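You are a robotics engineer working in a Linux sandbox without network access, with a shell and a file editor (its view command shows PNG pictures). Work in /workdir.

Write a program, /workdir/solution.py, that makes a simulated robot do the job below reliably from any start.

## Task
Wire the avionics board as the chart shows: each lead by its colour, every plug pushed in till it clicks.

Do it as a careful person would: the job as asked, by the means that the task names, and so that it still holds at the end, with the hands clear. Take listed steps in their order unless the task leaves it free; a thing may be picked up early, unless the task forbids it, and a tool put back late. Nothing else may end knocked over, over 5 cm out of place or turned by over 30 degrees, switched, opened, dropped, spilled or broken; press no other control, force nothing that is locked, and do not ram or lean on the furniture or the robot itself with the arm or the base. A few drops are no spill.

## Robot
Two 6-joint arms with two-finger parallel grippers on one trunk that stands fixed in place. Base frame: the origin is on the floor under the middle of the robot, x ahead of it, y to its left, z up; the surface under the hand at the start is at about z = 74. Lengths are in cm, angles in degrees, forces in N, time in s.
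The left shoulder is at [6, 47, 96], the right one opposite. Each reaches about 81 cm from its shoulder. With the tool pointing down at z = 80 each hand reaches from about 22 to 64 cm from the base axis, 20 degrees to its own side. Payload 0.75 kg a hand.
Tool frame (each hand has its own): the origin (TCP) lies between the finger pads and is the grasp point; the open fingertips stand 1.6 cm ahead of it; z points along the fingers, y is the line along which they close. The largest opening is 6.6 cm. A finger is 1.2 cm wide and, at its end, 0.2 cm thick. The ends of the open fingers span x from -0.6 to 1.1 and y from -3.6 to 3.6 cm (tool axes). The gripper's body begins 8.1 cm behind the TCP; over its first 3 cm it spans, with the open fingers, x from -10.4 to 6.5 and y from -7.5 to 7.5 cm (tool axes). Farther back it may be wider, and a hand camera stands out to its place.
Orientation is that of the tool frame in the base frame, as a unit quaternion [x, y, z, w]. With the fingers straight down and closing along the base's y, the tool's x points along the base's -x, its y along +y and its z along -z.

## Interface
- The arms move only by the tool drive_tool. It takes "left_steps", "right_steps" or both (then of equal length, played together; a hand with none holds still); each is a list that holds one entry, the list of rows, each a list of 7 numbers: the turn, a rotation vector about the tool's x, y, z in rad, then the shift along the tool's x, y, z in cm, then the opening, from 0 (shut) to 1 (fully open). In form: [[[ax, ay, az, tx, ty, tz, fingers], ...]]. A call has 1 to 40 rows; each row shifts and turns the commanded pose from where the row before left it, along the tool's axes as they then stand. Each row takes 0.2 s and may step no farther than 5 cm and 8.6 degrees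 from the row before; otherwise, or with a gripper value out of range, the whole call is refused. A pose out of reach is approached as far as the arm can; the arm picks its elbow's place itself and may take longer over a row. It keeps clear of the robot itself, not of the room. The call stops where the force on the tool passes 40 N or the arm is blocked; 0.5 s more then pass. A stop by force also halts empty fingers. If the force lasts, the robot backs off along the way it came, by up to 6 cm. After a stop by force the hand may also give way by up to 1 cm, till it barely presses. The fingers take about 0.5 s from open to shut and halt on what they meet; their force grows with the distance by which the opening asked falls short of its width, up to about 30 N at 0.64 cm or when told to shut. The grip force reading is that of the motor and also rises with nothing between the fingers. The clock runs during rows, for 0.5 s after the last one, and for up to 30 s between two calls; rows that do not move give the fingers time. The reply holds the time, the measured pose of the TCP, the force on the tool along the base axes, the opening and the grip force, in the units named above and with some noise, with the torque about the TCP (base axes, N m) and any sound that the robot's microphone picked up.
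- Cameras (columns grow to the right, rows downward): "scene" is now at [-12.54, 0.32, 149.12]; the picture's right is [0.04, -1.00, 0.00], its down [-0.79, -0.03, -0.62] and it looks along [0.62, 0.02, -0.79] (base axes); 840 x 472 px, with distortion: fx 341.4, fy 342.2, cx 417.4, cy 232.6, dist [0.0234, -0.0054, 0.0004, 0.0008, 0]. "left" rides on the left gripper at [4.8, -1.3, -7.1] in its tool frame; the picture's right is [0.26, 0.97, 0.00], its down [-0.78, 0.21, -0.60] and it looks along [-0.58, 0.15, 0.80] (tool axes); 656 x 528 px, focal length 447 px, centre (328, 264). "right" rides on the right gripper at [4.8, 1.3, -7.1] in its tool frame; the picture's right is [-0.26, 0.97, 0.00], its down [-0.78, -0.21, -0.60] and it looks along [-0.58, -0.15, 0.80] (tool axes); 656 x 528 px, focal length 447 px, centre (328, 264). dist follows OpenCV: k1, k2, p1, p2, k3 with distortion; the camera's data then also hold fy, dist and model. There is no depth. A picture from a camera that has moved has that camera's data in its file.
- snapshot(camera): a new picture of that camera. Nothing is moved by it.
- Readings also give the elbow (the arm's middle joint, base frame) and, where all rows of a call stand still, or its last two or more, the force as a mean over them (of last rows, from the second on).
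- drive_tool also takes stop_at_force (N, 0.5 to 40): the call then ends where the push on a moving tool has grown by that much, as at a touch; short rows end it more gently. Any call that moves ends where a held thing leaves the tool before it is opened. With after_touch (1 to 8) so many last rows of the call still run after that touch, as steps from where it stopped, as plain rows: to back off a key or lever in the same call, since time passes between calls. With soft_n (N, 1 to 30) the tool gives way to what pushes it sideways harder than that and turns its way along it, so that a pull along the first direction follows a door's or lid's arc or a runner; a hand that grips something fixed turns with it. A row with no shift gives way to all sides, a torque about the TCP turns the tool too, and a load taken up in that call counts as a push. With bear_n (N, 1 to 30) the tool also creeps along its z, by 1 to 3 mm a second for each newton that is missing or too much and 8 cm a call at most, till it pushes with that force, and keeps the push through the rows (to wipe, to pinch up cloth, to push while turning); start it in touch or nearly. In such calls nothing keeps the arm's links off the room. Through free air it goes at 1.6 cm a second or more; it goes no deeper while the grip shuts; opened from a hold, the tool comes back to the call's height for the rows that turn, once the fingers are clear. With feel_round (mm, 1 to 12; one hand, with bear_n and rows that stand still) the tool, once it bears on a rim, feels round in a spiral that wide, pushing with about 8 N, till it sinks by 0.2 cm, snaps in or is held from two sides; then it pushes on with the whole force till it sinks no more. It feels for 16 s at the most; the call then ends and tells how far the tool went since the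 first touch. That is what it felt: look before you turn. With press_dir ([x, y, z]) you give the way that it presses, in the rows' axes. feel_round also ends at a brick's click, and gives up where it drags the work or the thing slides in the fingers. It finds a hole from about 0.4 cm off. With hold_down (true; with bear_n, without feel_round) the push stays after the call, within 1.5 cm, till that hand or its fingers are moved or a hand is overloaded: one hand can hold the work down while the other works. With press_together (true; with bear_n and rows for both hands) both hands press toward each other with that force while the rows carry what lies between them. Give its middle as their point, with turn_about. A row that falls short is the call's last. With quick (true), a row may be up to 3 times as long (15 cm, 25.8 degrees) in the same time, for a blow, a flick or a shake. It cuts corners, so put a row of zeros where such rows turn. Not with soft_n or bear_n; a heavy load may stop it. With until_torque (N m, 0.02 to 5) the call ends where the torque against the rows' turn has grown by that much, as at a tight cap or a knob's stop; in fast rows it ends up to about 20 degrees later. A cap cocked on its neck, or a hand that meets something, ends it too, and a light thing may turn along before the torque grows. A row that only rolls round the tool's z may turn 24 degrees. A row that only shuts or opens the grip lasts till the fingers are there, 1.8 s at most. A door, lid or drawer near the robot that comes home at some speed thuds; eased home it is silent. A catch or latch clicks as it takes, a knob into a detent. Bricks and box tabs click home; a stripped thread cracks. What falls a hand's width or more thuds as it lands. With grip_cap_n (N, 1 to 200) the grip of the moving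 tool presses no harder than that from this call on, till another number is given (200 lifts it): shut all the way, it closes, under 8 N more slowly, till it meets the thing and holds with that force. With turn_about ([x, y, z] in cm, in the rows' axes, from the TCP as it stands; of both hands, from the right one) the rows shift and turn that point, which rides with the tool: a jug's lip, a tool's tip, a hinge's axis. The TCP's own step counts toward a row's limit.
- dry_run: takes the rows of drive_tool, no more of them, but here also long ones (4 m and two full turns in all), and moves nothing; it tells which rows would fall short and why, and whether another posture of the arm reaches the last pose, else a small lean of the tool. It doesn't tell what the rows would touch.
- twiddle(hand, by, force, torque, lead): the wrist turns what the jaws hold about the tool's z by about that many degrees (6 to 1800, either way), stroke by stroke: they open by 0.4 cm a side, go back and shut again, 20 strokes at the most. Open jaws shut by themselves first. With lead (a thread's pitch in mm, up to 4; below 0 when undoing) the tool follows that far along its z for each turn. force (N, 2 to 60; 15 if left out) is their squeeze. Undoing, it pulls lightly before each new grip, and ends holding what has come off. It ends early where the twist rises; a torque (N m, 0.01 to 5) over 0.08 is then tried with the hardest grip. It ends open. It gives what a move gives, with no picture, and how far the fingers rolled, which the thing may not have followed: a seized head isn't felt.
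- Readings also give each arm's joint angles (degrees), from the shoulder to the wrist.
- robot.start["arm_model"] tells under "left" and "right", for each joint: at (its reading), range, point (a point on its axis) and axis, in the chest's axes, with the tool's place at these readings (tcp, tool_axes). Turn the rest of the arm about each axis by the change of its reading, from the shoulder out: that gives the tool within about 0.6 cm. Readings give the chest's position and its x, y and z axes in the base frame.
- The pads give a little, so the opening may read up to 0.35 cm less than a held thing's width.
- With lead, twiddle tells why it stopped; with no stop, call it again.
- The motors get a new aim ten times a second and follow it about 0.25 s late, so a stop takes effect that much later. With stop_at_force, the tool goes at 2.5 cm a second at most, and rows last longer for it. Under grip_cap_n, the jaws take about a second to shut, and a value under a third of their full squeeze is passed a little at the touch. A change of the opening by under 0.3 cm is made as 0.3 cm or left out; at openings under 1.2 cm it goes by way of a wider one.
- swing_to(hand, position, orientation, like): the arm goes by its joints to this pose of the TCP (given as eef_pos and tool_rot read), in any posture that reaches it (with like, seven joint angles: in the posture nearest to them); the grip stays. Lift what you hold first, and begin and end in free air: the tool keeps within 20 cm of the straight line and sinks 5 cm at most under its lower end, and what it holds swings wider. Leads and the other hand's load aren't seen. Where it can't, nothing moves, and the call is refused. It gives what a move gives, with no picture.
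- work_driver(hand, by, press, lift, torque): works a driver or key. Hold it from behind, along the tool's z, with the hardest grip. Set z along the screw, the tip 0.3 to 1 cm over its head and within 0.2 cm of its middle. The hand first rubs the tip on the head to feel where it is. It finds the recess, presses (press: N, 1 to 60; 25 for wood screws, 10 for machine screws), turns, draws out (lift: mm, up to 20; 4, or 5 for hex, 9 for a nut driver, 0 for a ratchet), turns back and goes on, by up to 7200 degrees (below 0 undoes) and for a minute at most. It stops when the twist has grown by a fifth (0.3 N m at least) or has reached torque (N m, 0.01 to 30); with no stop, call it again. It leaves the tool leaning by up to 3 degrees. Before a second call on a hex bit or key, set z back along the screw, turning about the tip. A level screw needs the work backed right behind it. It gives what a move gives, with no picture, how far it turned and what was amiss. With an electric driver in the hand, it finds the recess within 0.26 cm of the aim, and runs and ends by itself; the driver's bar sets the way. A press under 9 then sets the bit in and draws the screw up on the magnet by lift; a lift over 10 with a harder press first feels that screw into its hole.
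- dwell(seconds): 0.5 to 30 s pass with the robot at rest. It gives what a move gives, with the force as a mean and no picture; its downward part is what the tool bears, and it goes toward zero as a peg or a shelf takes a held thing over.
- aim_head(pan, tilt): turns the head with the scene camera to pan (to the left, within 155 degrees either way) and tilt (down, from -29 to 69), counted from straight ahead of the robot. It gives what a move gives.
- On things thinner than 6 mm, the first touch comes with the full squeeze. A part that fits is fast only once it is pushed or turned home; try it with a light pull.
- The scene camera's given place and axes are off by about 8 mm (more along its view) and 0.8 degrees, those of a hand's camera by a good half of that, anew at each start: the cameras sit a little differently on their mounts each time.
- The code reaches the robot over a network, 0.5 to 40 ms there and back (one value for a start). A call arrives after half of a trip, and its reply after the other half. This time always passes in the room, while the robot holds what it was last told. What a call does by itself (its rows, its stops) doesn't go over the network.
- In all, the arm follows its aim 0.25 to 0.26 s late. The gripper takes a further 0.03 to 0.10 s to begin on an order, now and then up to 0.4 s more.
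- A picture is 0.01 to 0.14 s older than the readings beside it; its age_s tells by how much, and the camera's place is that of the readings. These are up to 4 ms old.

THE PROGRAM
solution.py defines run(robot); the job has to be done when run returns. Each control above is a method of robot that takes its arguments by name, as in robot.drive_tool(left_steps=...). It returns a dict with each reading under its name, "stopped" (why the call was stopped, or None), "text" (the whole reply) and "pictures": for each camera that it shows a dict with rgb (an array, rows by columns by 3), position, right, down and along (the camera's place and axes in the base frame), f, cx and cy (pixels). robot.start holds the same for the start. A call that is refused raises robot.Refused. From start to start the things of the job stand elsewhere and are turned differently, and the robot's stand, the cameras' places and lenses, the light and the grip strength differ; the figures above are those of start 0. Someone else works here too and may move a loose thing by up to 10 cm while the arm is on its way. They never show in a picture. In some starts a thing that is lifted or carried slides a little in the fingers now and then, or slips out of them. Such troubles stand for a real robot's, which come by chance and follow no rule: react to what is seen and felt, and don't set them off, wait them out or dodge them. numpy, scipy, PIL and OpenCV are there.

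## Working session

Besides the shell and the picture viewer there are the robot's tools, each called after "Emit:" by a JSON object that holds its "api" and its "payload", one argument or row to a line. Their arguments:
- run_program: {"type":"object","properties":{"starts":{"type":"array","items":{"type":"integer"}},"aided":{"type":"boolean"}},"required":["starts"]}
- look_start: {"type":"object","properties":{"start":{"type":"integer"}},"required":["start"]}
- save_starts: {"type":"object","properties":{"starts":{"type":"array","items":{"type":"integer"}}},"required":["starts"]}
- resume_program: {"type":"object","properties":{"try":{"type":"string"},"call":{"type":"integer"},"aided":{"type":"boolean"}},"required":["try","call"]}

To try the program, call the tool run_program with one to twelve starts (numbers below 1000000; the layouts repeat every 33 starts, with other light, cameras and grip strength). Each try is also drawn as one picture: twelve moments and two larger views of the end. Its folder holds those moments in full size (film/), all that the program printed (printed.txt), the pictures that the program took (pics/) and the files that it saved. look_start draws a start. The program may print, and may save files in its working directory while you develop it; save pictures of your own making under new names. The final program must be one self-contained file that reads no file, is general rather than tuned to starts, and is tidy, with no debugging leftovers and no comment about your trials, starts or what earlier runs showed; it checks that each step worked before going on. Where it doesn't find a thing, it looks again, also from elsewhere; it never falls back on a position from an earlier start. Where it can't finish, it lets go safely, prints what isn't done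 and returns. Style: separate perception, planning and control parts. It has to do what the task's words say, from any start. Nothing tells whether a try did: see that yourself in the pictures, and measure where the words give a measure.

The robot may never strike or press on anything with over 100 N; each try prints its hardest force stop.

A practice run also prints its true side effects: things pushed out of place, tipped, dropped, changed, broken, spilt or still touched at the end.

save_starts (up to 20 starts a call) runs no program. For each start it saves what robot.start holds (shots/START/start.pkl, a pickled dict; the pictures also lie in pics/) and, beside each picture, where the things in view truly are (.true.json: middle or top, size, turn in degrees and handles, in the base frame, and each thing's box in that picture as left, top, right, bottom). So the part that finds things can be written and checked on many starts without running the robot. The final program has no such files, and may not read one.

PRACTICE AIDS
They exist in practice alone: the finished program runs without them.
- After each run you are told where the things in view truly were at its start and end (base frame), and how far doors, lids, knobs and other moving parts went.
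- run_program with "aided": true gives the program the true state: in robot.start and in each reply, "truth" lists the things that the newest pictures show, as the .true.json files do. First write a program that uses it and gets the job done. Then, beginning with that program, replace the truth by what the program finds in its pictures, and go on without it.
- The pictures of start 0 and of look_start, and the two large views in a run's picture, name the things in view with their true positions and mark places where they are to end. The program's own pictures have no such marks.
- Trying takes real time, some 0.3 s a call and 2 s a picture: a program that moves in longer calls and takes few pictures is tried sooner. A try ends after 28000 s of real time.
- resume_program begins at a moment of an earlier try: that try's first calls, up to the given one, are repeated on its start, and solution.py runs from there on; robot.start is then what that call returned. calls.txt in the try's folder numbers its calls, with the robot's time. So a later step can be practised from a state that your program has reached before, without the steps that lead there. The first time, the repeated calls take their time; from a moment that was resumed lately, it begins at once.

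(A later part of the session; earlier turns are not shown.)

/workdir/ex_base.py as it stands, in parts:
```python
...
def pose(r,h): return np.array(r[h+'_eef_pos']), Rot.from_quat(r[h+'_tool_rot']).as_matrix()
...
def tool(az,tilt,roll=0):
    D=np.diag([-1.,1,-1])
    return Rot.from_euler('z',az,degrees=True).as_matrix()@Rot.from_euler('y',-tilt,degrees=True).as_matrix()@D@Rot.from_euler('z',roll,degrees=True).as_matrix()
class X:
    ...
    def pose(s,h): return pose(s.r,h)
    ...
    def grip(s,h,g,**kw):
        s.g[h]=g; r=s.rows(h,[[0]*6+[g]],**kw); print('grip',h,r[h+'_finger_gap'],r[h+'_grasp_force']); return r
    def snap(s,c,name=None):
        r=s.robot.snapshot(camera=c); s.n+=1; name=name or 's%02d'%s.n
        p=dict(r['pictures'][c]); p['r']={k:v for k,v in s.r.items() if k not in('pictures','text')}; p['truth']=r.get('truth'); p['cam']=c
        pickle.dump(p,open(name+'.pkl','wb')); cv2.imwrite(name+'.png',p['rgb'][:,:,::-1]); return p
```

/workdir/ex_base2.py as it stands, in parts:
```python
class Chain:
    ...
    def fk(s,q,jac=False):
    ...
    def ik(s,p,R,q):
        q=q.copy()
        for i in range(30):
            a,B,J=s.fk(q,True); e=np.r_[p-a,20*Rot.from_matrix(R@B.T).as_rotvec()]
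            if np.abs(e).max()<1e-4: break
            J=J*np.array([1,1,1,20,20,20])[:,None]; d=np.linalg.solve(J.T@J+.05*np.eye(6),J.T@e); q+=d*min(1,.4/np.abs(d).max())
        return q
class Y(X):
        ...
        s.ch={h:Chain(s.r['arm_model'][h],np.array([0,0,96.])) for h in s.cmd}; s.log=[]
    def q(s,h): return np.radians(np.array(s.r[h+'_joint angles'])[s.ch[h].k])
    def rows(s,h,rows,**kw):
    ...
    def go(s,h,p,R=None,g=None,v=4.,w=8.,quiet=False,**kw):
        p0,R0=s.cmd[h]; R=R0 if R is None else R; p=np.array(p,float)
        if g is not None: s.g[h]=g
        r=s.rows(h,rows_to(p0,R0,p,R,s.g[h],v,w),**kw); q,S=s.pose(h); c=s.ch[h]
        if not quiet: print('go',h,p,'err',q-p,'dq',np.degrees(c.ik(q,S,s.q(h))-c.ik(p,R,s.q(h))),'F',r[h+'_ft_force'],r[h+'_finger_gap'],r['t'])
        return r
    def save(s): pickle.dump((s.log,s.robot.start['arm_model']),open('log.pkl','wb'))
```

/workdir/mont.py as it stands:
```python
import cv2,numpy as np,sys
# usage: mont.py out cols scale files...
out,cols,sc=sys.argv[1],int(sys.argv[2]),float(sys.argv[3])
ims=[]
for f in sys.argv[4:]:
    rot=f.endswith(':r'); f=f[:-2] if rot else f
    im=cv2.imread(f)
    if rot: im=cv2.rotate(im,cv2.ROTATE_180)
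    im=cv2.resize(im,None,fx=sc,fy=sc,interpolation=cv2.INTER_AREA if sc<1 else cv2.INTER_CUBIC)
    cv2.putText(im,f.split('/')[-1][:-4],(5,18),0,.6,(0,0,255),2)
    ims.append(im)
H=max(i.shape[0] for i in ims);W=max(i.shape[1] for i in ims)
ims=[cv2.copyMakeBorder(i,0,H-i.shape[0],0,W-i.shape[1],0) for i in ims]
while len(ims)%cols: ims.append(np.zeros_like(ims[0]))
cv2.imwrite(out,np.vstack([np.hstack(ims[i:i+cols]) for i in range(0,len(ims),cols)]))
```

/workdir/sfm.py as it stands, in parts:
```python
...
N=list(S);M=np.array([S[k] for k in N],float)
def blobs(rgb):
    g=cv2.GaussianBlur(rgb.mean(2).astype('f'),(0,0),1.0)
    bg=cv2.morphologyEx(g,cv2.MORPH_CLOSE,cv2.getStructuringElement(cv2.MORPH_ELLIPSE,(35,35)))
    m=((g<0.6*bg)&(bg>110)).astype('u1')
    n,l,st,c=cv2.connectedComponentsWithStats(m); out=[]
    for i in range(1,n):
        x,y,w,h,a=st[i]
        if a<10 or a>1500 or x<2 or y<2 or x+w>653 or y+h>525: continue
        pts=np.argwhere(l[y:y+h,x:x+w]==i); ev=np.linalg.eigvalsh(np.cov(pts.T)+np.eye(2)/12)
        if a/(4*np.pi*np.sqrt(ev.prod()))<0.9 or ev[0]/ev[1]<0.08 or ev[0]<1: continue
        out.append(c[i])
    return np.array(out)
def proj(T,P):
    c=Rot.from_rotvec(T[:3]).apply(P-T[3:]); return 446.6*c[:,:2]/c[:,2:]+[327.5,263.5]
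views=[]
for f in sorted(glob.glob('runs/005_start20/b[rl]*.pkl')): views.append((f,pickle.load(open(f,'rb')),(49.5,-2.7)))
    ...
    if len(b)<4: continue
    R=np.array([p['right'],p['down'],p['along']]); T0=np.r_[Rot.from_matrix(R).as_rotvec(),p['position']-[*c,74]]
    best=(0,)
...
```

```bash
cd /workdir
cat > t5.py <<'E'
import pickle,cv2,numpy as np,glob
exec(open('ex_base.py').read());exec(open('ex_base2.py').read())
from scipy.optimize import least_squares
src=open('sfm.py').read(); exec(src[src.index('def blobs'):src.index('views=[]')])
M=np.array([(2,4.8),(2,1.6),(2,-1.6),(2,-4.8),(-2,4.8),(-2,1.6),(-2,-1.6),(-2,-4.8),(7,15),(7,5),(7,-5),(7,-15),(-8.4,2.6),(-8.4,-2.6),(-7.6,15),(-7.6,-15)]);M=np.c_[M,np.zeros(16)]
out=[]
for f in sorted(glob.glob('runs/006_start17/c[rl]*.pkl')):
    p=pickle.load(open(f,'rb')); b=blobs(p['rgb'])
    if len(b)<4: continue
    R=np.array([p['right'],p['down'],p['along']]); T0=np.r_[Rot.from_matrix(R).as_rotvec(),p['position']-[44.2,-4,77]]
    best=(0,);u=proj(T0,M)
    for i in range(16):
      for j in range(len(b)):
        if np.linalg.norm(u[i]-b[j])>110: continue
        for ro in(-6,-3,0,3,6):
          for sc in (.93,1,1.07):
            a=np.radians(ro);w=(u-u[i])@np.array([[np.cos(a),np.sin(a)],[-np.sin(a),np.cos(a)]])*sc+b[j]
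            d=np.linalg.norm(w[:,None]-b,axis=2); sc_=np.exp(-(d.min(1)/12)**2).sum()
            if sc_>best[0]: best=(sc_,d)
    d=best[1];I=np.where(d.min(1)<16)[0];J=d.argmin(1)[I];T=T0
    for th in (12,8,3):
        T=least_squares(lambda T:np.r_[(proj(T,M[I])-b[J]).ravel(),(T-T0)*[1,1,1,.05,.05,.05]],T,loss='soft_l1',f_scale=1).x
        d=np.linalg.norm(proj(T,M)[:,None]-b,axis=2);I=np.where(d.min(1)<th)[0];J=d.argmin(1)[I]
    if len(I)>=6 and np.median(d.min(1)[I])<.5: out.append((p,T,I,b[J]))
pickle.dump(out,open('cal17.pkl','wb'))
for p,T,I,b in out:
    h=p['cam'];P,Rt=pose(p['r'],h);R=np.array([p['right'],p['down'],p['along']]).T;Rc=Rot.from_rotvec(T[:3]).as_matrix().T
    D=Rc@R.T; tcp=T[3:]+[44.2,-4,77]+D@(P-p['position'])
    print(h[0],len(I),np.array(p['r'][h+'_joint angles'])[[0,1,3,4,5,6]],'dtcp',tcp-P,'rot base',np.degrees(Rot.from_matrix(D).as_rotvec()),'tool',Rt.T@np.degrees(Rot.from_matrix(D).as_rotvec()))
print(Rt.T@(p['position']-P),Rt.T@R)
E
python3 t5.py
```

```text
l 12 [61.2 37.6 68.1 -6.2 59.3 39.5] dtcp [ 0.5   0.51 -0.28] rot base [ 1.52 -1.45  0.37] tool [-2.   -0.7   0.23]
l 9 [ 36.3  27.8  81.9  11.4  58.6 -63.1] dtcp [ 0.95  0.59 -0.35] rot base [ 2.09 -0.36  0.28] tool [-0.24  2.13 -0.04]
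l 9 [56.4 29.1 90.   0.1 33.3 -5. ] dtcp [ 0.68  0.69 -0.43] rot base [ 1.59 -0.57 -0.28] tool [-0.98  1.1   0.88]
l 11 [55.3 39.2 60.7 -0.2 78.3  5.8] dtcp [ 0.84  0.54 -0.22] rot base [ 1.65 -1.73  0.48] tool [-2.4   0.13 -0.4 ]
l 12 [51.5 37.  71.4  0.7 65.1  6.6] dtcp [ 0.49  0.36 -0.15] rot base [ 2.36 -1.    0.03] tool [-2.37  0.95  0.21]
l 11 [56.7 41.6 57.8 -1.5 74.4 24.2] dtcp [ 0.63  0.49 -0.19] rot base [ 1.68 -1.48  0.56] tool [-2.26 -0.34 -0.3 ]
l 8 [52.8 17.7 89.   1.7 63.4  0.5] dtcp [ 0.85  0.43 -0.26] rot base [ 1.89 -1.37  0.52] tool [-2.31  0.62 -0.14]
l 10 [ 63.3  41.2  64.  -14.1  62.4  45.8] dtcp [ 0.57  0.46 -0.22] rot base [ 1.29 -1.44  0.34] tool [-1.77 -0.83  0.2 ]
l 12 [ 50.1  37.1  74.3  12.   52.9 -49.1] dtcp [ 0.94  0.66 -0.49] rot base [ 2.02 -0.93  0.31] tool [-0.85  2.07  0.1 ]
r 6 [ 48.2   2.2 113.2  -4.5  48.5  16. ] dtcp [ 1.34 -0.73 -0.24] rot base [ 0.33  2.5  -4.86] tool [-0.22  1.83  5.15]
r 11 [ 46.3  33.2  60.9   0.   93.5 -13.9] dtcp [ 1.28 -0.6  -0.4 ] rot base [-0.62  1.04 -4.53] tool [-1.16  0.9   4.45]
r 6 [ 61.9  21.2 104.7 -28.7  36.3  76.5] dtcp [ 1.56 -1.06 -0.49] rot base [ 0.89  1.64 -4.56] tool [1.05 0.91 4.73]
r 7 [ 60.1  40.3  69.9 -25.2  67.8 100.9] dtcp [ 1.1  -0.99 -0.45] rot base [ 0.79  0.17 -4.22] tool [1.13 0.22 4.14]
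r 7 [ 72.1  29.1  76.9 -15.4  67.2  70. ] dtcp [ 1.59 -0.94 -0.49] rot base [ 0.24  0.82 -4.7 ] tool [0.97 0.73 4.62]
r 9 [ 32.8  20.1 106.   37.8  33.3 -86.9] dtcp [ 1.47 -0.04 -0.23] rot base [ 0.76  3.95 -3.07] tool [-1.79 -0.07  4.74]
r 6 [ 75.7  40.4  69.6 -35.5  73.  115.9] dtcp [ 1.48 -1.09 -0.45] rot base [ 1.16 -0.2  -4.08] tool [ 1.26 -0.27  4.04]
r 9 [ 50.4  18.7 110.8   9.5  22.2 -25.6] dtcp [ 1.64 -0.42 -0.48] rot base [ 0.39  2.77 -4.12] tool [-0.45  1.09  4.84]
r 6 [43.4 32.9 76.6  0.3 69.5  6.9] dtcp [ 1.35 -0.68 -0.39] rot base [ 0.04  1.72 -4.38] tool [-0.98  1.33  4.4 ]
r 11 [ 46.3  34.5  68.1   0.6  73.4 -21.2] dtcp [ 1.47 -0.56 -0.4 ] rot base [-0.26  1.95 -4.69] tool [-1.37  1.06  4.78]
r 11 [ 43.1  36.8  57.8  -4.8  93.  -29.8] dtcp [ 1.35 -0.33 -0.46] rot base [-0.05  1.06 -4.36] tool [-1.66  0.39  4.15]
r 10 [ 42.   12.8  90.5   0.   76.  -31. ] dtcp [ 1.34 -0.31 -0.49] rot base [-0.1   1.59 -4.42] tool [-1.45  0.59  4.43]
r 11 [ 42.4  12.8 104.1  12.3  44.3 -25.5] dtcp [ 1.42 -0.48 -0.38] rot base [ 0.08  3.12 -3.69] tool [-1.24  1.31  4.49]
r 10 [ 38.   27.6  84.8   4.4  62.7 -48.3] dtcp [ 1.3  -0.28 -0.37] rot base [-0.    2.1  -4.59] tool [-1.58  0.28  4.79]
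r 8 [56.2 43.6 58.9 -2.8 71.  41.4] dtcp [ 1.34 -0.9  -0.45] rot base [-0.21  1.61 -4.16] tool [0.26 1.43 4.22]
r 14 [53.4 38.9 54.2  6.5 92.1 46. ] dtcp [ 1.27 -0.75 -0.33] rot base [-0.93  1.26 -3.89] tool [0.2  1.32 3.98]
r 12 [43.9 26.7 74.4 -0.8 82.  -5.5] dtcp [ 1.36 -0.58 -0.33] rot base [-0.28  1.46 -4.34] tool [-1.16  1.2   4.28]
r 8 [ 71.4  49.8  55.4 -33.4  72.5 102.4] dtcp [ 1.4  -1.11 -0.45] rot base [ 1.29  0.33 -4.1 ] tool [1.24 0.3  4.12]
r 6 [ 50.8   0.1 132.2 -13.3  20.1   2.6] dtcp [ 1.66 -0.58 -0.52] rot base [ 0.65  2.49 -4.24] tool [-0.32  1.41  4.75]
r 7 [ 27.   18.2 102.6  21.   49.1 -65.7] dtcp [ 1.37 -0.13 -0.36] rot base [ 0.54  3.14 -3.83] tool [-1.7  -0.    4.68]
[ 4.82  1.31 -7.1 ] [[-0.26 -0.78 -0.57]
 [ 0.97 -0.21 -0.15]
 [ 0.   -0.6   0.8 ]]
```

```bash
cd /workdir; cat > t6.py <<'E'
import pickle,cv2,numpy as np,glob
exec(open('ex_base.py').read());exec(open('ex_base2.py').read())
from scipy.optimize import least_squares
M=np.array([(2,4.8),(2,1.6),(2,-1.6),(2,-4.8),(-2,4.8),(-2,1.6),(-2,-1.6),(-2,-4.8),(7,15),(7,5),(7,-5),(7,-15),(-8.4,2.6),(-8.4,-2.6),(-7.6,15),(-7.6,-15)]);M=np.c_[M,np.zeros(16)]
D=pickle.load(open('cal17.pkl','rb')); log,am=pickle.load(open('runs/006_start17/log.pkl','rb'))
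ch={h:Chain(am[h],np.array([0,0,96.])) for h in am}
data=[]
for p,T,I,b in D:
    h=p['cam'];P,Rt=pose(p['r'],h);R=np.array([p['right'],p['down'],p['along']]).T
    q0=np.radians(np.array(p['r'][h+'_joint angles'])[ch[h].k]); q=ch[h].ik(P,Rt,q0)
    J=ch[h].fk(q,True)[2]
    data.append((h,q,Rt.T@(p['position']-P),Rt.T@R,I,b,J,np.array(p['r'][h+'_ft_force']),np.array(p['r'][h+'_ft_torque']),T)); 
print('fk mismatch deg',np.abs(np.degrees(q-q0)))
def cam(x,d,mode):
    h,q,mp,mR,I,b,J,F,Tq,T=d; y=x[4:34] if h=='left' else x[34:]
    dq=np.radians(y[:6])
    if mode>0: dq=dq+np.radians(y[12:18]*J[2]/50)
    if mode>1: dq=dq+np.radians(y[18:24]*(J.T@np.r_[F,Tq*100])/200)
    p,R=ch[h].fk(q+dq); return p+R@(mp+y[6:9]),R@Rot.from_rotvec(np.radians(y[9:12])).as_matrix()@mR
def res(x,mode):
    r=[];W=Rot.from_euler('z',x[3],degrees=True).apply(M)+x[:3]
    for d in data:
        c,R=cam(x,d,mode);u=(W[d[4]]-c)@R; r.append((446.6*u[:,:2]/u[:,2:]+[327.5,263.5]-d[5]).ravel()/2)
    for y in (x[4:34],x[34:]): r.append(y/np.r_[[2]*3,[3]*3,[.4]*3,[.5]*3,[1]*18])
    return np.concatenate(r)
for mode in (0,1,2):
    s=least_squares(res,np.r_[44.2,-4,77,0,np.zeros(60)],args=(mode,)); x=s.x
    print('mode',mode,'rms px',2*np.sqrt((s.fun[:-60]**2).mean()),'board',x[:4]); print(x[4:28],'\n',x[34:58])
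    E=[]
    for d in data:
        c,R=cam(x,d,mode);T=d[-1];Z=Rot.from_euler('z',x[3],degrees=True); E.append(np.r_[c-Z.apply(T[3:])-x[:3],np.degrees((Rot.from_matrix(R)*(Z*Rot.from_rotvec(T[:3]).inv()).inv()).as_rotvec())])
    print(' pose rms',np.std(E,0))
E
time python3 t6.py
```

```text
fk mismatch deg [0.03 0.05 0.01 0.07 0.04 0.14]
mode 0 rms px 1.4587073456051665 board [42.76 -4.13 76.77 -0.18]
[ 0.67  0.85  0.06 -1.58  0.21  0.98  0.52 -0.27 -0.51 -0.9  -0.14 -0.02  0.   -0.    0.    0.   -0.    0.    0.    0.    0.   -0.    0.    0.  ] 
 [-0.4   0.19  0.44  0.73  1.04  3.72 -0.05 -0.48  0.16 -0.51 -0.16  0.16  0.    0.    0.    0.    0.    0.    0.    0.    0.    0.    0.    0.  ]
 pose rms [0.12 0.13 0.09 0.33 0.26 0.24]
mode 1 rms px 1.399466805803385 board [42.88 -4.24 76.63 -0.32]
[ 0.63  0.23 -0.36 -1.61 -0.    0.82  0.5  -0.27 -0.16 -0.9   0.09 -0.01  0.   -0.38 -0.59  0.81 -1.52  0.   -0.   -0.   -0.   -0.    0.   -0.  ] 
 [-0.57  0.25 -0.25  0.73  1.03  3.69 -0.03 -0.48  0.3  -0.5  -0.19  0.16 -0.    0.04 -1.16 -0.46  0.49 -0.    0.    0.    0.    0.    0.    0.  ]
 pose rms [0.12 0.12 0.1  0.29 0.28 0.23]
mode 2 rms px 1.0804258080765639 board [42.97 -4.57 76.93 -0.48]
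[ 1.06 -0.57 -1.19 -2.05  0.6   1.3   0.16 -0.01 -0.11 -0.37  0.18 -0.04  0.   -1.06 -1.1   0.45 -1.76  0.   -0.9   0.07 -0.08  1.28 -0.05  0.46] 
 [-0.82 -0.82  0.45  0.73  1.    3.67 -0.05 -0.48  0.22 -0.39 -0.1   0.16 -0.   -0.47 -0.83  0.15  0.86 -0.   -0.25 -0.08 -0.04  0.49  0.2   0.48]
 pose rms [0.09 0.09 0.12 0.22 0.2  0.19]
real	0m9.871s
user	0m10.969s
sys	0m0.160s
```

```bash
cd /workdir
cat > ex_base3.py <<'E'

CAL={'left':[0.67,0.85,0.06,-1.58,0.21,0.98,0.52,-0.27,-0.51,-0.9,-0.14,-0.02],'right':[-0.4,0.19,0.44,0.73,1.04,3.72,-0.05,-0.48,0.16,-0.51,-0.16,0.16]}
BOARD=np.array([42.76,-4.13,76.77])
G=np.array([0.2,0,1.0])
class Z(Y):
    def true(s,h):
        c=s.ch[h]; q=c.ik(*s.pose(h),s.q(h)); p,R=c.fk(q+np.radians(CAL[h][:6])); return p+R@G,R
    def tgo(s,h,p,R,fix=0,**kw):
        c=s.ch[h]; p=np.array(p,float); p0,R0=s.true(h); q=s.q(h)
        for a in np.linspace(0,1,12)[1:]:
            Ra=R0@Rot.from_rotvec(a*Rot.from_matrix(R0.T@R).as_rotvec()).as_matrix(); q=c.ik(p0+a*(p-p0)-Ra@G,Ra,q)
        P,S=c.fk(q-np.radians(CAL[h][:6])); s.go(h,P,S,quiet=True,**kw)
        for i in range(fix):
            e=p-s.true(h)[0]
            if np.linalg.norm(e)<.12: break
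            s.go(h,s.cmd[h][0]+e,quiet=True)
        print('tgo',h,p,'err',s.true(h)[0]-p,'q',np.degrees(s.q(h)).round(),'F',s.r[h+'_ft_force'],s.r['t'])
    def tr(s,p,name): print('  truth',[(t['centre'],t.get('yaw'),t.get('tilt')) for t in p['truth'] if t['name']==name+' plug'])
E
cat ex_base.py ex_base2.py ex_base3.py > solution.py; cat >> solution.py <<'E'
def run(robot):
    x=Z(robot); h='right'
    x.go('left',[30,15,100],tool(-60,20))
    P=np.array([24.1,-33.4,74.6])+[0.25,0,0]; R=tool(1,-40)
    x.tgo(h,P+[2,0,6],R,g=0.45); x.snap(h,'a0')
    x.tgo(h,P+[0,0,1.5],R,fix=2); x.snap(h,'a1')
    x.tgo(h,P,R,fix=2,v=.5); x.snap(h,'a2')
    x.grip(h,0); x.tr(x.snap(h,'a3'),'blue'); print(x.true(h))
    x.tgo(h,P+[4,0,8],R); x.tr(x.snap(h,'a4'),'blue')
    R=tool(0,50)
    x.tgo(h,[34,-25,95],R); x.tr(x.snap(h,'a5'),'blue')
    x.tgo(h,[34,-15,112],R); x.tr(x.snap('scene','a6'),'blue'); x.tgo('left',[30,8,100],tool(-90,65)); x.snap('left','a7')
    x.tgo('left',[40,5,88],tool(-70,45))
    S=BOARD+[7,-15,0]
    x.tgo(h,S+[0,0,14],R)
    x.tgo(h,S+[0,0,4.5],R,fix=3); x.tr(x.snap(h,'a8'),'blue'); x.snap('left','a9'); print(S,x.true(h))
    x.save()
E
```

```text
(no output)
```

Emit:
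{"api": "run_program", "payload": {
  "starts": [17],
  "aided": true
}}

```text
start 17: the program ran to its end; ended at 23 s after 27 calls; force stops 0; side effects: av blue lead a is still touched; picture: runs/007_start17/film.png
truly, at the start (base frame, cm): yellow lead middle [49.0, 31.3, 74.3]; yellow plug middle [35.5, 27.9, 74.6], turned -78.0 degrees; yellow plug middle [62.8, 33.6, 74.6], turned -78.0 degrees; green lead middle [37.3, -26.2, 74.3]; green plug middle [23.7, -23.1, 74.6], turned -101.0 degrees; green plug middle [51.1, -28.3, 74.6], turned -101.0 degrees; orange lead middle [41.3, 41.1, 74.3]; orange plug middle [27.6, 38.3, 74.6], turned -81.0 degrees; orange plug middle [55.1, 42.7, 74.6], turned -81.0 degrees; blue lead middle [38.1, -33.8, 74.3]; blue plug middle [24.1, -33.4, 74.6], turned -89.0 degrees; blue plug middle [52.0, -33.1, 74.6], turned -89.0 degrees; white lead middle [38.4, 22.5, 74.3]; white plug middle [24.7, 22.6, 74.5], turned -94.0 degrees; white plug middle [52.1, 21.8, 74.5], turned -90.0 degrees; red lead middle [41.4, -44.5, 74.3]
truly, at the end (base frame, cm): yellow lead middle [49.0, 31.3, 74.3]; yellow plug middle [35.5, 27.9, 74.6], turned -78.0 degrees; green lead middle [37.3, -26.2, 74.3]; green plug middle [23.7, -23.1, 74.6], turned -101.0 degrees; green plug middle [51.1, -28.3, 74.6], turned -101.0 degrees; orange lead middle [41.3, 41.1, 74.3]; orange plug middle [27.6, 38.3, 74.6], turned -81.0 degrees; orange plug middle [55.1, 42.7, 74.6], turned -81.0 degrees; blue lead middle [52.9, -20.5, 81.2]; blue plug middle [50.4, -19.1, 80.4], turned -92.0 degrees; blue plug middle [44.1, -22.8, 75.8], turned -42.0 degrees; white lead middle [38.4, 22.5, 74.3]; white plug middle [24.7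, 22.6, 74.5], turned -94.0 degrees; white plug middle [52.1, 21.8, 74.5], turned -90.0 degrees; red lead middle [41.4, -44.5, 74.3]; red plug middle [27.8, -46.5, 74.6], turned -79.0 degrees
go left [ 30.  15. 100.] err [-0.07 -0.17 -0.12] dq [ 0.41  0.22 -0.03 -0.43 -0.21  0.63] F [2.6, -3.4, 0.7] 6.61 2.2
tgo right [ 26.35 -33.4   80.6 ] err [0.26 0.15 0.51] q [ 23.  25. 116.  13.  75.  10.] F [1.8, 0.7, 1.5] 4.3
tgo right [ 24.35 -33.4   76.1 ] err [ 0.01  0.04 -0.01] q [ 24.  31. 121.  15.  65.   7.] F [1.9, 1.4, 1.0] 6.0
tgo right [ 24.35 -33.4   74.6 ] err [0.03 0.04 0.01] q [ 24.  34. 120.  15.  64.   7.] F [-2.4, -0.9, 1.3] 8.0
grip right 1.06 22.5
  truth [([24.1, -33.2, 74.6], -89.0, 91), ([52.0, -33.1, 74.6], -89.0, 90)]
(array([ 24.36, -33.34,  74.56]), array([[-0.77, -0.02, -0.64],
       [-0.02,  1.  , -0.01],
       [ 0.64,  0.  , -0.77]]))
tgo right [ 28.35 -33.4   82.6 ] err [-0.36 -0.04 -0.44] q [ 21.  26. 112.  12.  80.   9.] F [-1.1, 0.3, -2.8] 10.1
  truth [([27.7, -33.4, 82.3], -89.0, 92), ([53.2, -32.9, 74.6], -81.0, 90)]
tgo right [ 34. -25.  95.] err [0.04 0.1  0.1 ] q [ 62. -10. 135. -66.  46. 102.] F [0.8, 0.0, 1.6] 13.1
  truth [([34.8, -24.8, 94.6], -93.0, 2), ([42.4, -23.6, 77.4], -37.0, 12)]
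tgo right [ 34. -15. 112.] err [-0.3   0.04  0.01] q [ 70.  -4.  94. -49.  73.  74.] F [-1.4, -2.5, -2.5] 14.7
  truth [([34.3, -15.0, 111.5], -92.0, 1), ([40.7, -12.3, 93.3], -45.0, 1)]
tgo left [ 30.   8. 100.] err [-0.02 -0.12  0.41] q [  39.   -0.  123.   90.   44. -116.] F [1.2, -1.3, 0.8] 16.7
tgo left [40.  5. 88.] err [0.   0.11 0.18] q [ 43.  21. 106.  66.  21. -83.] F [-3.3, 2.3, 0.2] 18.1
tgo right [ 49.76 -19.13  90.77] err [ 0.08 -0.34 -0.07] q [ 45.  19. 108. -71.  34.  96.] F [-2.2, -2.1, 0.7] 20.1
tgo right [ 49.76 -19.13  81.27] err [-0.24 -0.09 -0.48] q [ 46.  32. 110. -95.  32. 124.] F [1.1, 0.9, -1.8] 23.4
  truth [([50.4, -19.0, 80.4], -92.0, 1), ([44.1, -22.8, 75.8], -42.0, 75)]
[ 49.76 -19.13  76.77] (array([ 49.52, -19.22,  80.79]), array([[-0.64, -0.  ,  0.77],
       [-0.  ,  1.  ,  0.  ],
       [-0.77, -0.  , -0.64]]))
```

```bash
cd /workdir; P=runs/007_start17; python3 mont.py v/m.png 3 1 $P/a1.png $P/a3.png $P/a5.png $P/a7.png:r $P/a8.png:r $P/a9.png:r; tail -3 $P/calls.txt
```

```text
25 23.4 s drive_tool
26 23.4 s snapshot
27 23.4 s snapshot
```

View /workdir/v/m.png

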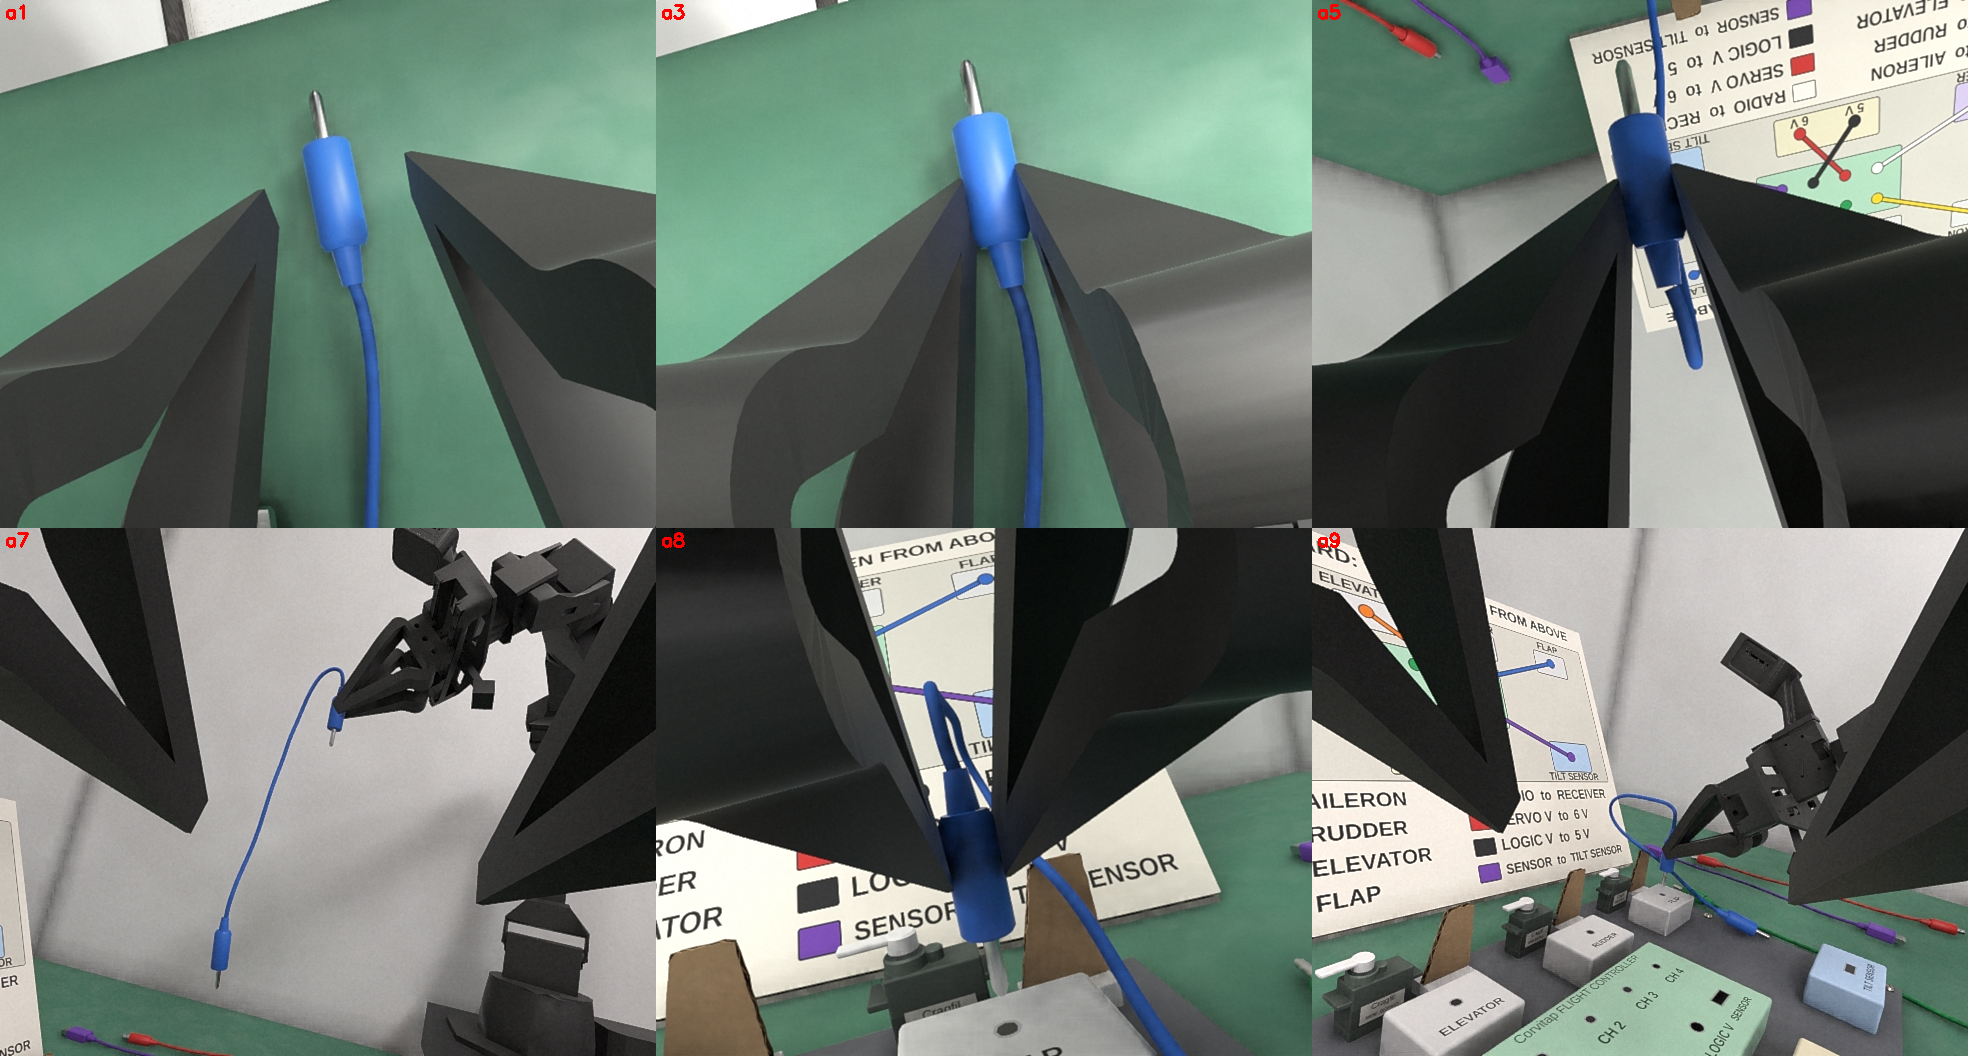

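```bash
cd /workdir; cat ex_base.py ex_base2.py ex_base3.py > solution.py; python3 - <<'E'
import pickle
am=pickle.load(open('/workdir/runs/007_start17/log.pkl','rb'))[1]
open('/workdir/ex_am.py','w').write('\nAM=%r\n'%am)
E
cat ex_am.py >> solution.py; cat >> solution.py <<'E'
def run(robot):
    print('arm_model' in robot.start, list(robot.start.get('pictures',{})))
    robot.start.setdefault('arm_model',AM)
    x=Z(robot); h='right'; x.g[h]=0
    R=tool(0,50); S=BOARD+[7,-15,0]
    x.tgo(h,S+[-0.6,-0.2,3.8],R,fix=3); x.tr(x.snap(h,'b0'),'blue')
    d=x.true(h)[1].T@[0,0,-1]
    r=x.rows(h,[[0]*7]*3,bear_n=15,feel_round=5,press_dir=[float(a) for a in d]); print(x.true(h)[0],r['t'],r['right_ft_force'],r['stopped'],r.keys())
    x.tr(x.snap(h,'b1'),'blue'); x.snap('left','b2')
    r=x.rows(h,[[0]*7]*8,bear_n=22,press_dir=[float(a) for a in d]); print(x.true(h)[0],r['t'],r['right_ft_force'],r['stopped'])
    x.tr(x.snap(h,'b3'),'blue')
    x.grip(h,0.35)
    x.tgo(h,x.true(h)[0]-5*R[:,2],R);x.tr(x.snap(h,'b4'),'blue'); x.snap('left','b5')
E
```

```text
(no output)
```

Emit:
{"api": "resume_program", "payload": {
  "try": "007_start17",
  "call": 25,
  "aided": true
}}

```text
start 17: the program ran to its end; ended at 41 s after 11 calls; force stops 0; side effects: none; picture: runs/008_start17/film.png
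truly, at the start (base frame, cm): yellow lead middle [49.0, 31.3, 74.3]; yellow plug middle [35.5, 27.9, 74.6], turned -78.0 degrees; yellow plug middle [62.8, 33.6, 74.6], turned -78.0 degrees; green lead middle [37.3, -26.2, 74.3]; green plug middle [23.7, -23.1, 74.6], turned -101.0 degrees; green plug middle [51.1, -28.3, 74.6], turned -101.0 degrees; orange lead middle [41.3, 41.1, 74.3]; orange plug middle [27.6, 38.3, 74.6], turned -81.0 degrees; orange plug middle [55.1, 42.7, 74.6], turned -81.0 degrees; blue lead middle [38.1, -33.8, 74.3]; blue plug middle [24.1, -33.4, 74.6], turned -89.0 degrees; blue plug middle [52.0, -33.1, 74.6], turned -89.0 degrees; white lead middle [38.4, 22.5, 74.3]; white plug middle [24.7, 22.6, 74.5], turned -94.0 degrees; white plug middle [52.1, 21.8, 74.5], turned -90.0 degrees; red lead middle [41.4, -44.5, 74.3]
truly, at the end (base frame, cm): yellow lead middle [49.0, 31.3, 74.3]; yellow plug middle [35.5, 27.9, 74.6], turned -78.0 degrees; green lead middle [37.3, -26.2, 74.3]; green plug middle [23.7, -23.1, 74.6], turned -101.0 degrees; green plug middle [51.1, -28.3, 74.6], turned -101.0 degrees; orange lead middle [41.3, 41.1, 74.3]; orange plug middle [27.6, 38.3, 74.6], turned -81.0 degrees; orange plug middle [55.1, 42.7, 74.6], turned -81.0 degrees; blue lead middle [52.6, -20.4, 80.4]; blue plug middle [50.3, -19.0, 78.3], turned -90.0 degrees; blue plug middle [43.5, -21.3, 75.8], turned -66.0 degrees; white lead middle [38.4, 22.5, 74.3]; white plug middle [24.7, 22.6, 74.5], turned -94.0 degrees; white plug middle [52.1, 21.8, 74.5], turned -90.0 degrees; red lead middle [41.4, -44.5, 74.3]; red plug middle [27.8, -46.5, 74.6], turned -79.0 degrees
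True []
tgo right [ 49.16 -19.33  80.57] err [ 0.07 -0.05 -0.06] q [ 46.  32. 111. -96.  32. 125.] F [3.1, 2.3, -1.1] 24.1
  truth [([50.1, -19.2, 80.1], -93.0, 1), ([44.1, -22.7, 75.8], -44.0, 75)]
   >> ['the right tool went since the first touch: [-0.04, 0.08, -1.02]', 'heard: snap', 'stopped in row 3 (right hand): it sank and bears again, or is held from two sides; the commanded pose is now the measured one']
[ 49.38 -19.13  78.6 ] 36.7 [-2.7, -1.8, 2.9] stopped in row 3 (right hand): it sank and bears again, or is held from two sides; the commanded pose is now the measured one dict_keys(['stopped', 'text', 't', 'left_eef_pos', 'left_tool_rot', 'left_ft_force', 'left_mean force', 'left_ft_torque', 'left_finger_gap', 'left_grasp_force', 'left_joint angles', 'left_elbow', 'right_eef_pos', 'right_tool_rot', 'right_ft_force', 'right_mean force', 'right_ft_torque', 'right_finger_gap', 'right_grasp_force', 'right_joint angles', 'right_elbow', "right joints allow a turn about the tool's z of", 'the right tool went since the first touch', 'chest position', 'chest axes', 'head pan, tilt', 'heard', 'stopped in row 3 (right hand)', 'truth', 'pictures'])
  truth [([50.3, -19.0, 78.2], -90.0, 0), ([44.0, -22.3, 75.8], -59.0, 75)]
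[ 49.75 -19.1   78.46] 39.0 [-16.3, -10.7, 21.7] None
  truth [([50.5, -19.0, 78.3], -89.0, 6), ([44.0, -21.7, 75.8], -48.0, 75)]
grip right 2.32 1.2
tgo right [ 45.75 -19.14  80.87] err [-0.04 -0.07 -1.99] q [ 49.  32. 116. -97.  33. 131.] F [2.4, 3.4, -3.7] 40.9
  truth [([50.3, -19.0, 78.3], -90.0, 1), ([43.5, -21.3, 75.8], -66.0, 77)]
```

```bash
cd /workdir
P=runs/008_start17; python3 mont.py v/m.png 3 1 $P/b1.png:r $P/b4.png:r $P/b5.png:r
```

```text
(no output)
```

View /workdir/v/m.png

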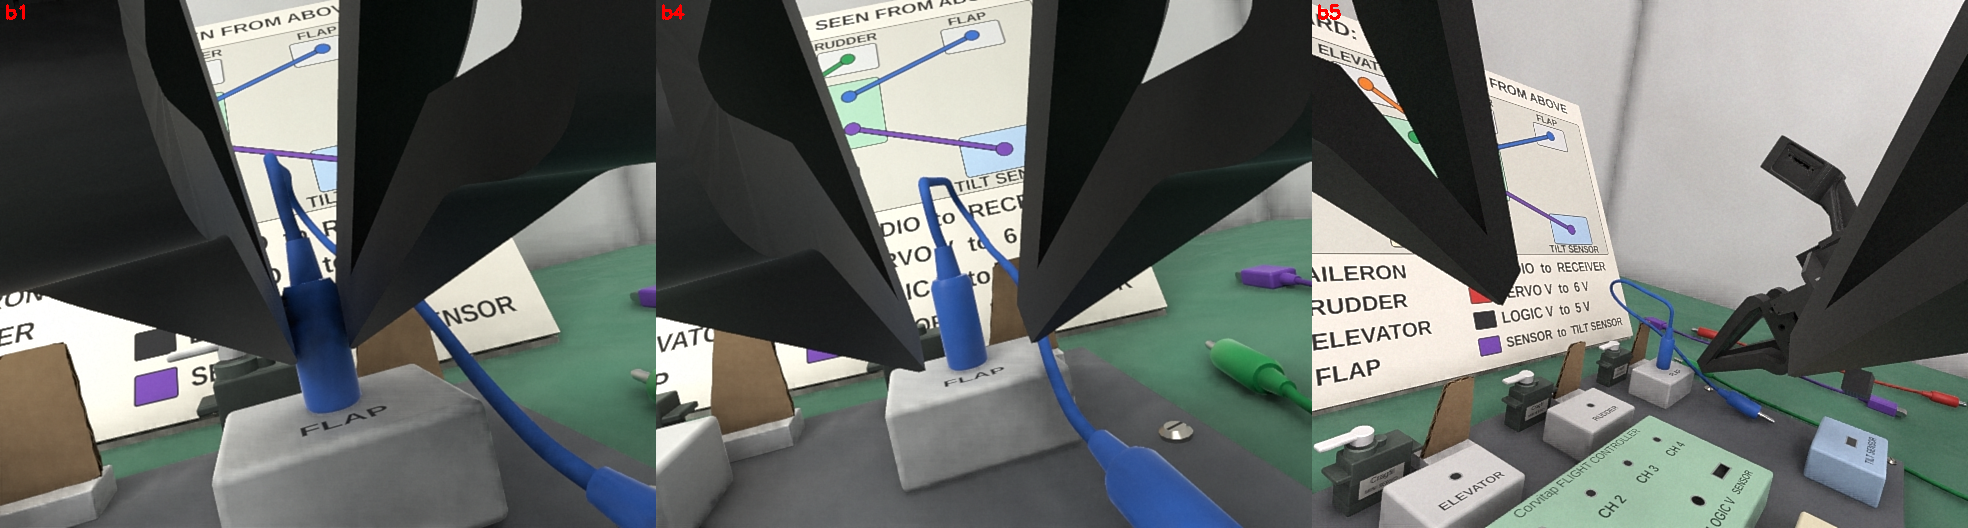

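```bash
cd /workdir
cat > t7.py <<'E'
import pickle,cv2,numpy as np,json,collections
np.set_printoptions(precision=2,suppress=True,linewidth=150)
acc=collections.defaultdict(list); zs=set(); sizes=collections.defaultdict(set); tiles=[]
for s in range(33):
    d=pickle.load(open(f'shots/{s}/start.pkl','rb'))
    for c in ('left','right','scene'):
        im=d['pictures'][c]['rgb']; T=json.load(open(f'shots/{s}/pics/000_{c}.true.json'))['things']
        for t in T:
            if 'plug' in t['name']:
                zs.add((t['centre'][2],t['tilt'])); sizes[t['name']].add(tuple(t['size']))
                if 'box' in t and c!='scene':
                    l,tp,r,b=t['box']; u,v=(l+r)//2,(tp+b)//2
                    if min(u,v,655-u,527-v)>12 and im[v-1:v+2,u-1:u+2].mean()>50: acc[t['name']].append(im[v-1:v+2,u-1:u+2].reshape(-1,3).mean(0))
        if c!='scene':
            hsv=cv2.cvtColor(im.astype('f')/255,cv2.COLOR_RGB2HSV); m=(hsv[...,0]>120)&(hsv[...,0]<200)&(hsv[...,1]>.2)&(hsv[...,2]>.22)&(hsv[...,2]<.65)
            acc['table'].append(np.median(im[m],0)); m=(im.min(2)>150)&(hsv[...,1]<.2)
            if m.sum()>3000: acc['chart'].append(np.median(im[m],0))
print(sorted(zs));print(dict(sizes))
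for k,v in acc.items():
    h=cv2.cvtColor(np.array([v],'f')/255,cv2.COLOR_RGB2HSV)[0]; print(k,len(v),np.median(v,0),'\n  H',np.percentile(h[:,0],[2,10,50,90,98]),'S',np.percentile(h[:,1],[2,10,50,90,98]),'V',np.percentile(h[:,2],[2,50,98]))
E
python3 t7.py
cat ex_base.py ex_base2.py ex_base3.py > solution.py; cat >> solution.py <<'E'
def run(robot):
    x=Z(robot)
    x.go('left',[30,25,100],tool(-30,0))
    for h,sg in(('right',1),('left',-1)):
        x.go(h,[30,-25*sg,112],tool(20*sg,75))
        for g in (1,.6,.3,0): x.grip(h,g); x.snap(h,'f%s%d'%(h[0],g*10))
        x.go(h,[30,-30*sg,100],tool(0,0),g=1)
    p=x.snap('scene','sc')
    h='right'
    for n,P,az,g in(('red',[27.8,-46.5,74.6],11,.45),):
        R=tool(az,-40); P=np.array(P)
        x.tgo(h,P+[2,0,8],R,g=g); x.snap(h,n+'0'); x.tgo(h,P+[0,0,1],R,fix=2); x.snap(h,n+'1'); x.tgo(h,P+[0,0,2],tool(az,-10),fix=2); x.snap(h,n+'2')
        x.tgo(h,P+[8,8,12],R,g=1); x.snap(h,n+'3')
    h='left'
    for n,P,az,g in(('white',[24.7,22.6,74.5],-4,.5),):
        R=tool(az,-40); P=np.array(P)
        x.tgo(h,P+[2,0,8],R,g=g); x.snap(h,n+'0'); x.tgo(h,P+[0,0,1],R,fix=2); x.snap(h,n+'1'); x.tgo(h,P+[0,0,2],tool(az,-10),fix=2); x.snap(h,n+'2')
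        x.tgo(h,P+[0,0,2.5],tool(az-60,10),g=1,fix=1); x.snap(h,n+'3')
        x.tgo(h,P+[8,8,14],R,g=1); x.snap(h,n+'4')
E
```

```text
[(74.5, 89), (74.5, 90), (74.6, 89), (74.6, 90)]
{'yellow plug': {(1.2, 1.2, 4.9)}, 'green plug': {(1.2, 1.2, 4.9)}, 'orange plug': {(1.2, 1.2, 4.9)}, 'blue plug': {(1.2, 1.2, 4.9)}, 'white plug': {(1.7, 1.0, 4.4)}, 'red plug': {(1.2, 1.2, 4.5)}}
yellow plug 50 [198.   171.94  38.72] 
  H [47.11 48.02 49.72 53.06 53.79] S [0.73 0.77 0.81 0.84 0.85] V [0.53 0.78 0.93]
orange plug 20 [196.06 106.17  42.61] 
  H [22.57 23.07 24.1  26.06 26.79] S [0.43 0.72 0.8  0.83 0.83] V [0.51 0.77 0.93]
white plug 57 [220.89 221.22 213.11] 
  H [ 25.38  34.67  49.25 179.98 209.78] S [0.   0.02 0.05 0.08 0.13] V [0.67 0.88 0.99]
table 66 [ 78.5 119.5 100.5] 
  H [134.72 141.05 150.35 158.15 163.04] S [0.29 0.31 0.34 0.37 0.38] V [0.34 0.47 0.57]
chart 66 [201.  204.5 195.5] 
  H [ 21.9   34.1   71.72 182.14 205.21] S [0.02 0.03 0.06 0.11 0.13] V [0.66 0.81 0.96]
green plug 48 [ 45.67 143.72  83.67] 
  H [134.31 136.75 141.78 144.62 145.81] S [0.55 0.58 0.69 0.71 0.71] V [0.41 0.56 0.75]
blue plug 48 [ 58.72 105.44 188.78] 
  H [217.19 218.22 219.   220.28 220.44] S [0.57 0.6  0.69 0.72 0.73] V [0.54 0.74 0.91]
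red plug 4 [172.72  67.44  68.11] 
  H [  0.54   0.63   1.07 251.25 336.96] S [0.58 0.59 0.63 0.67 0.68] V [0.6  0.68 0.76]
```

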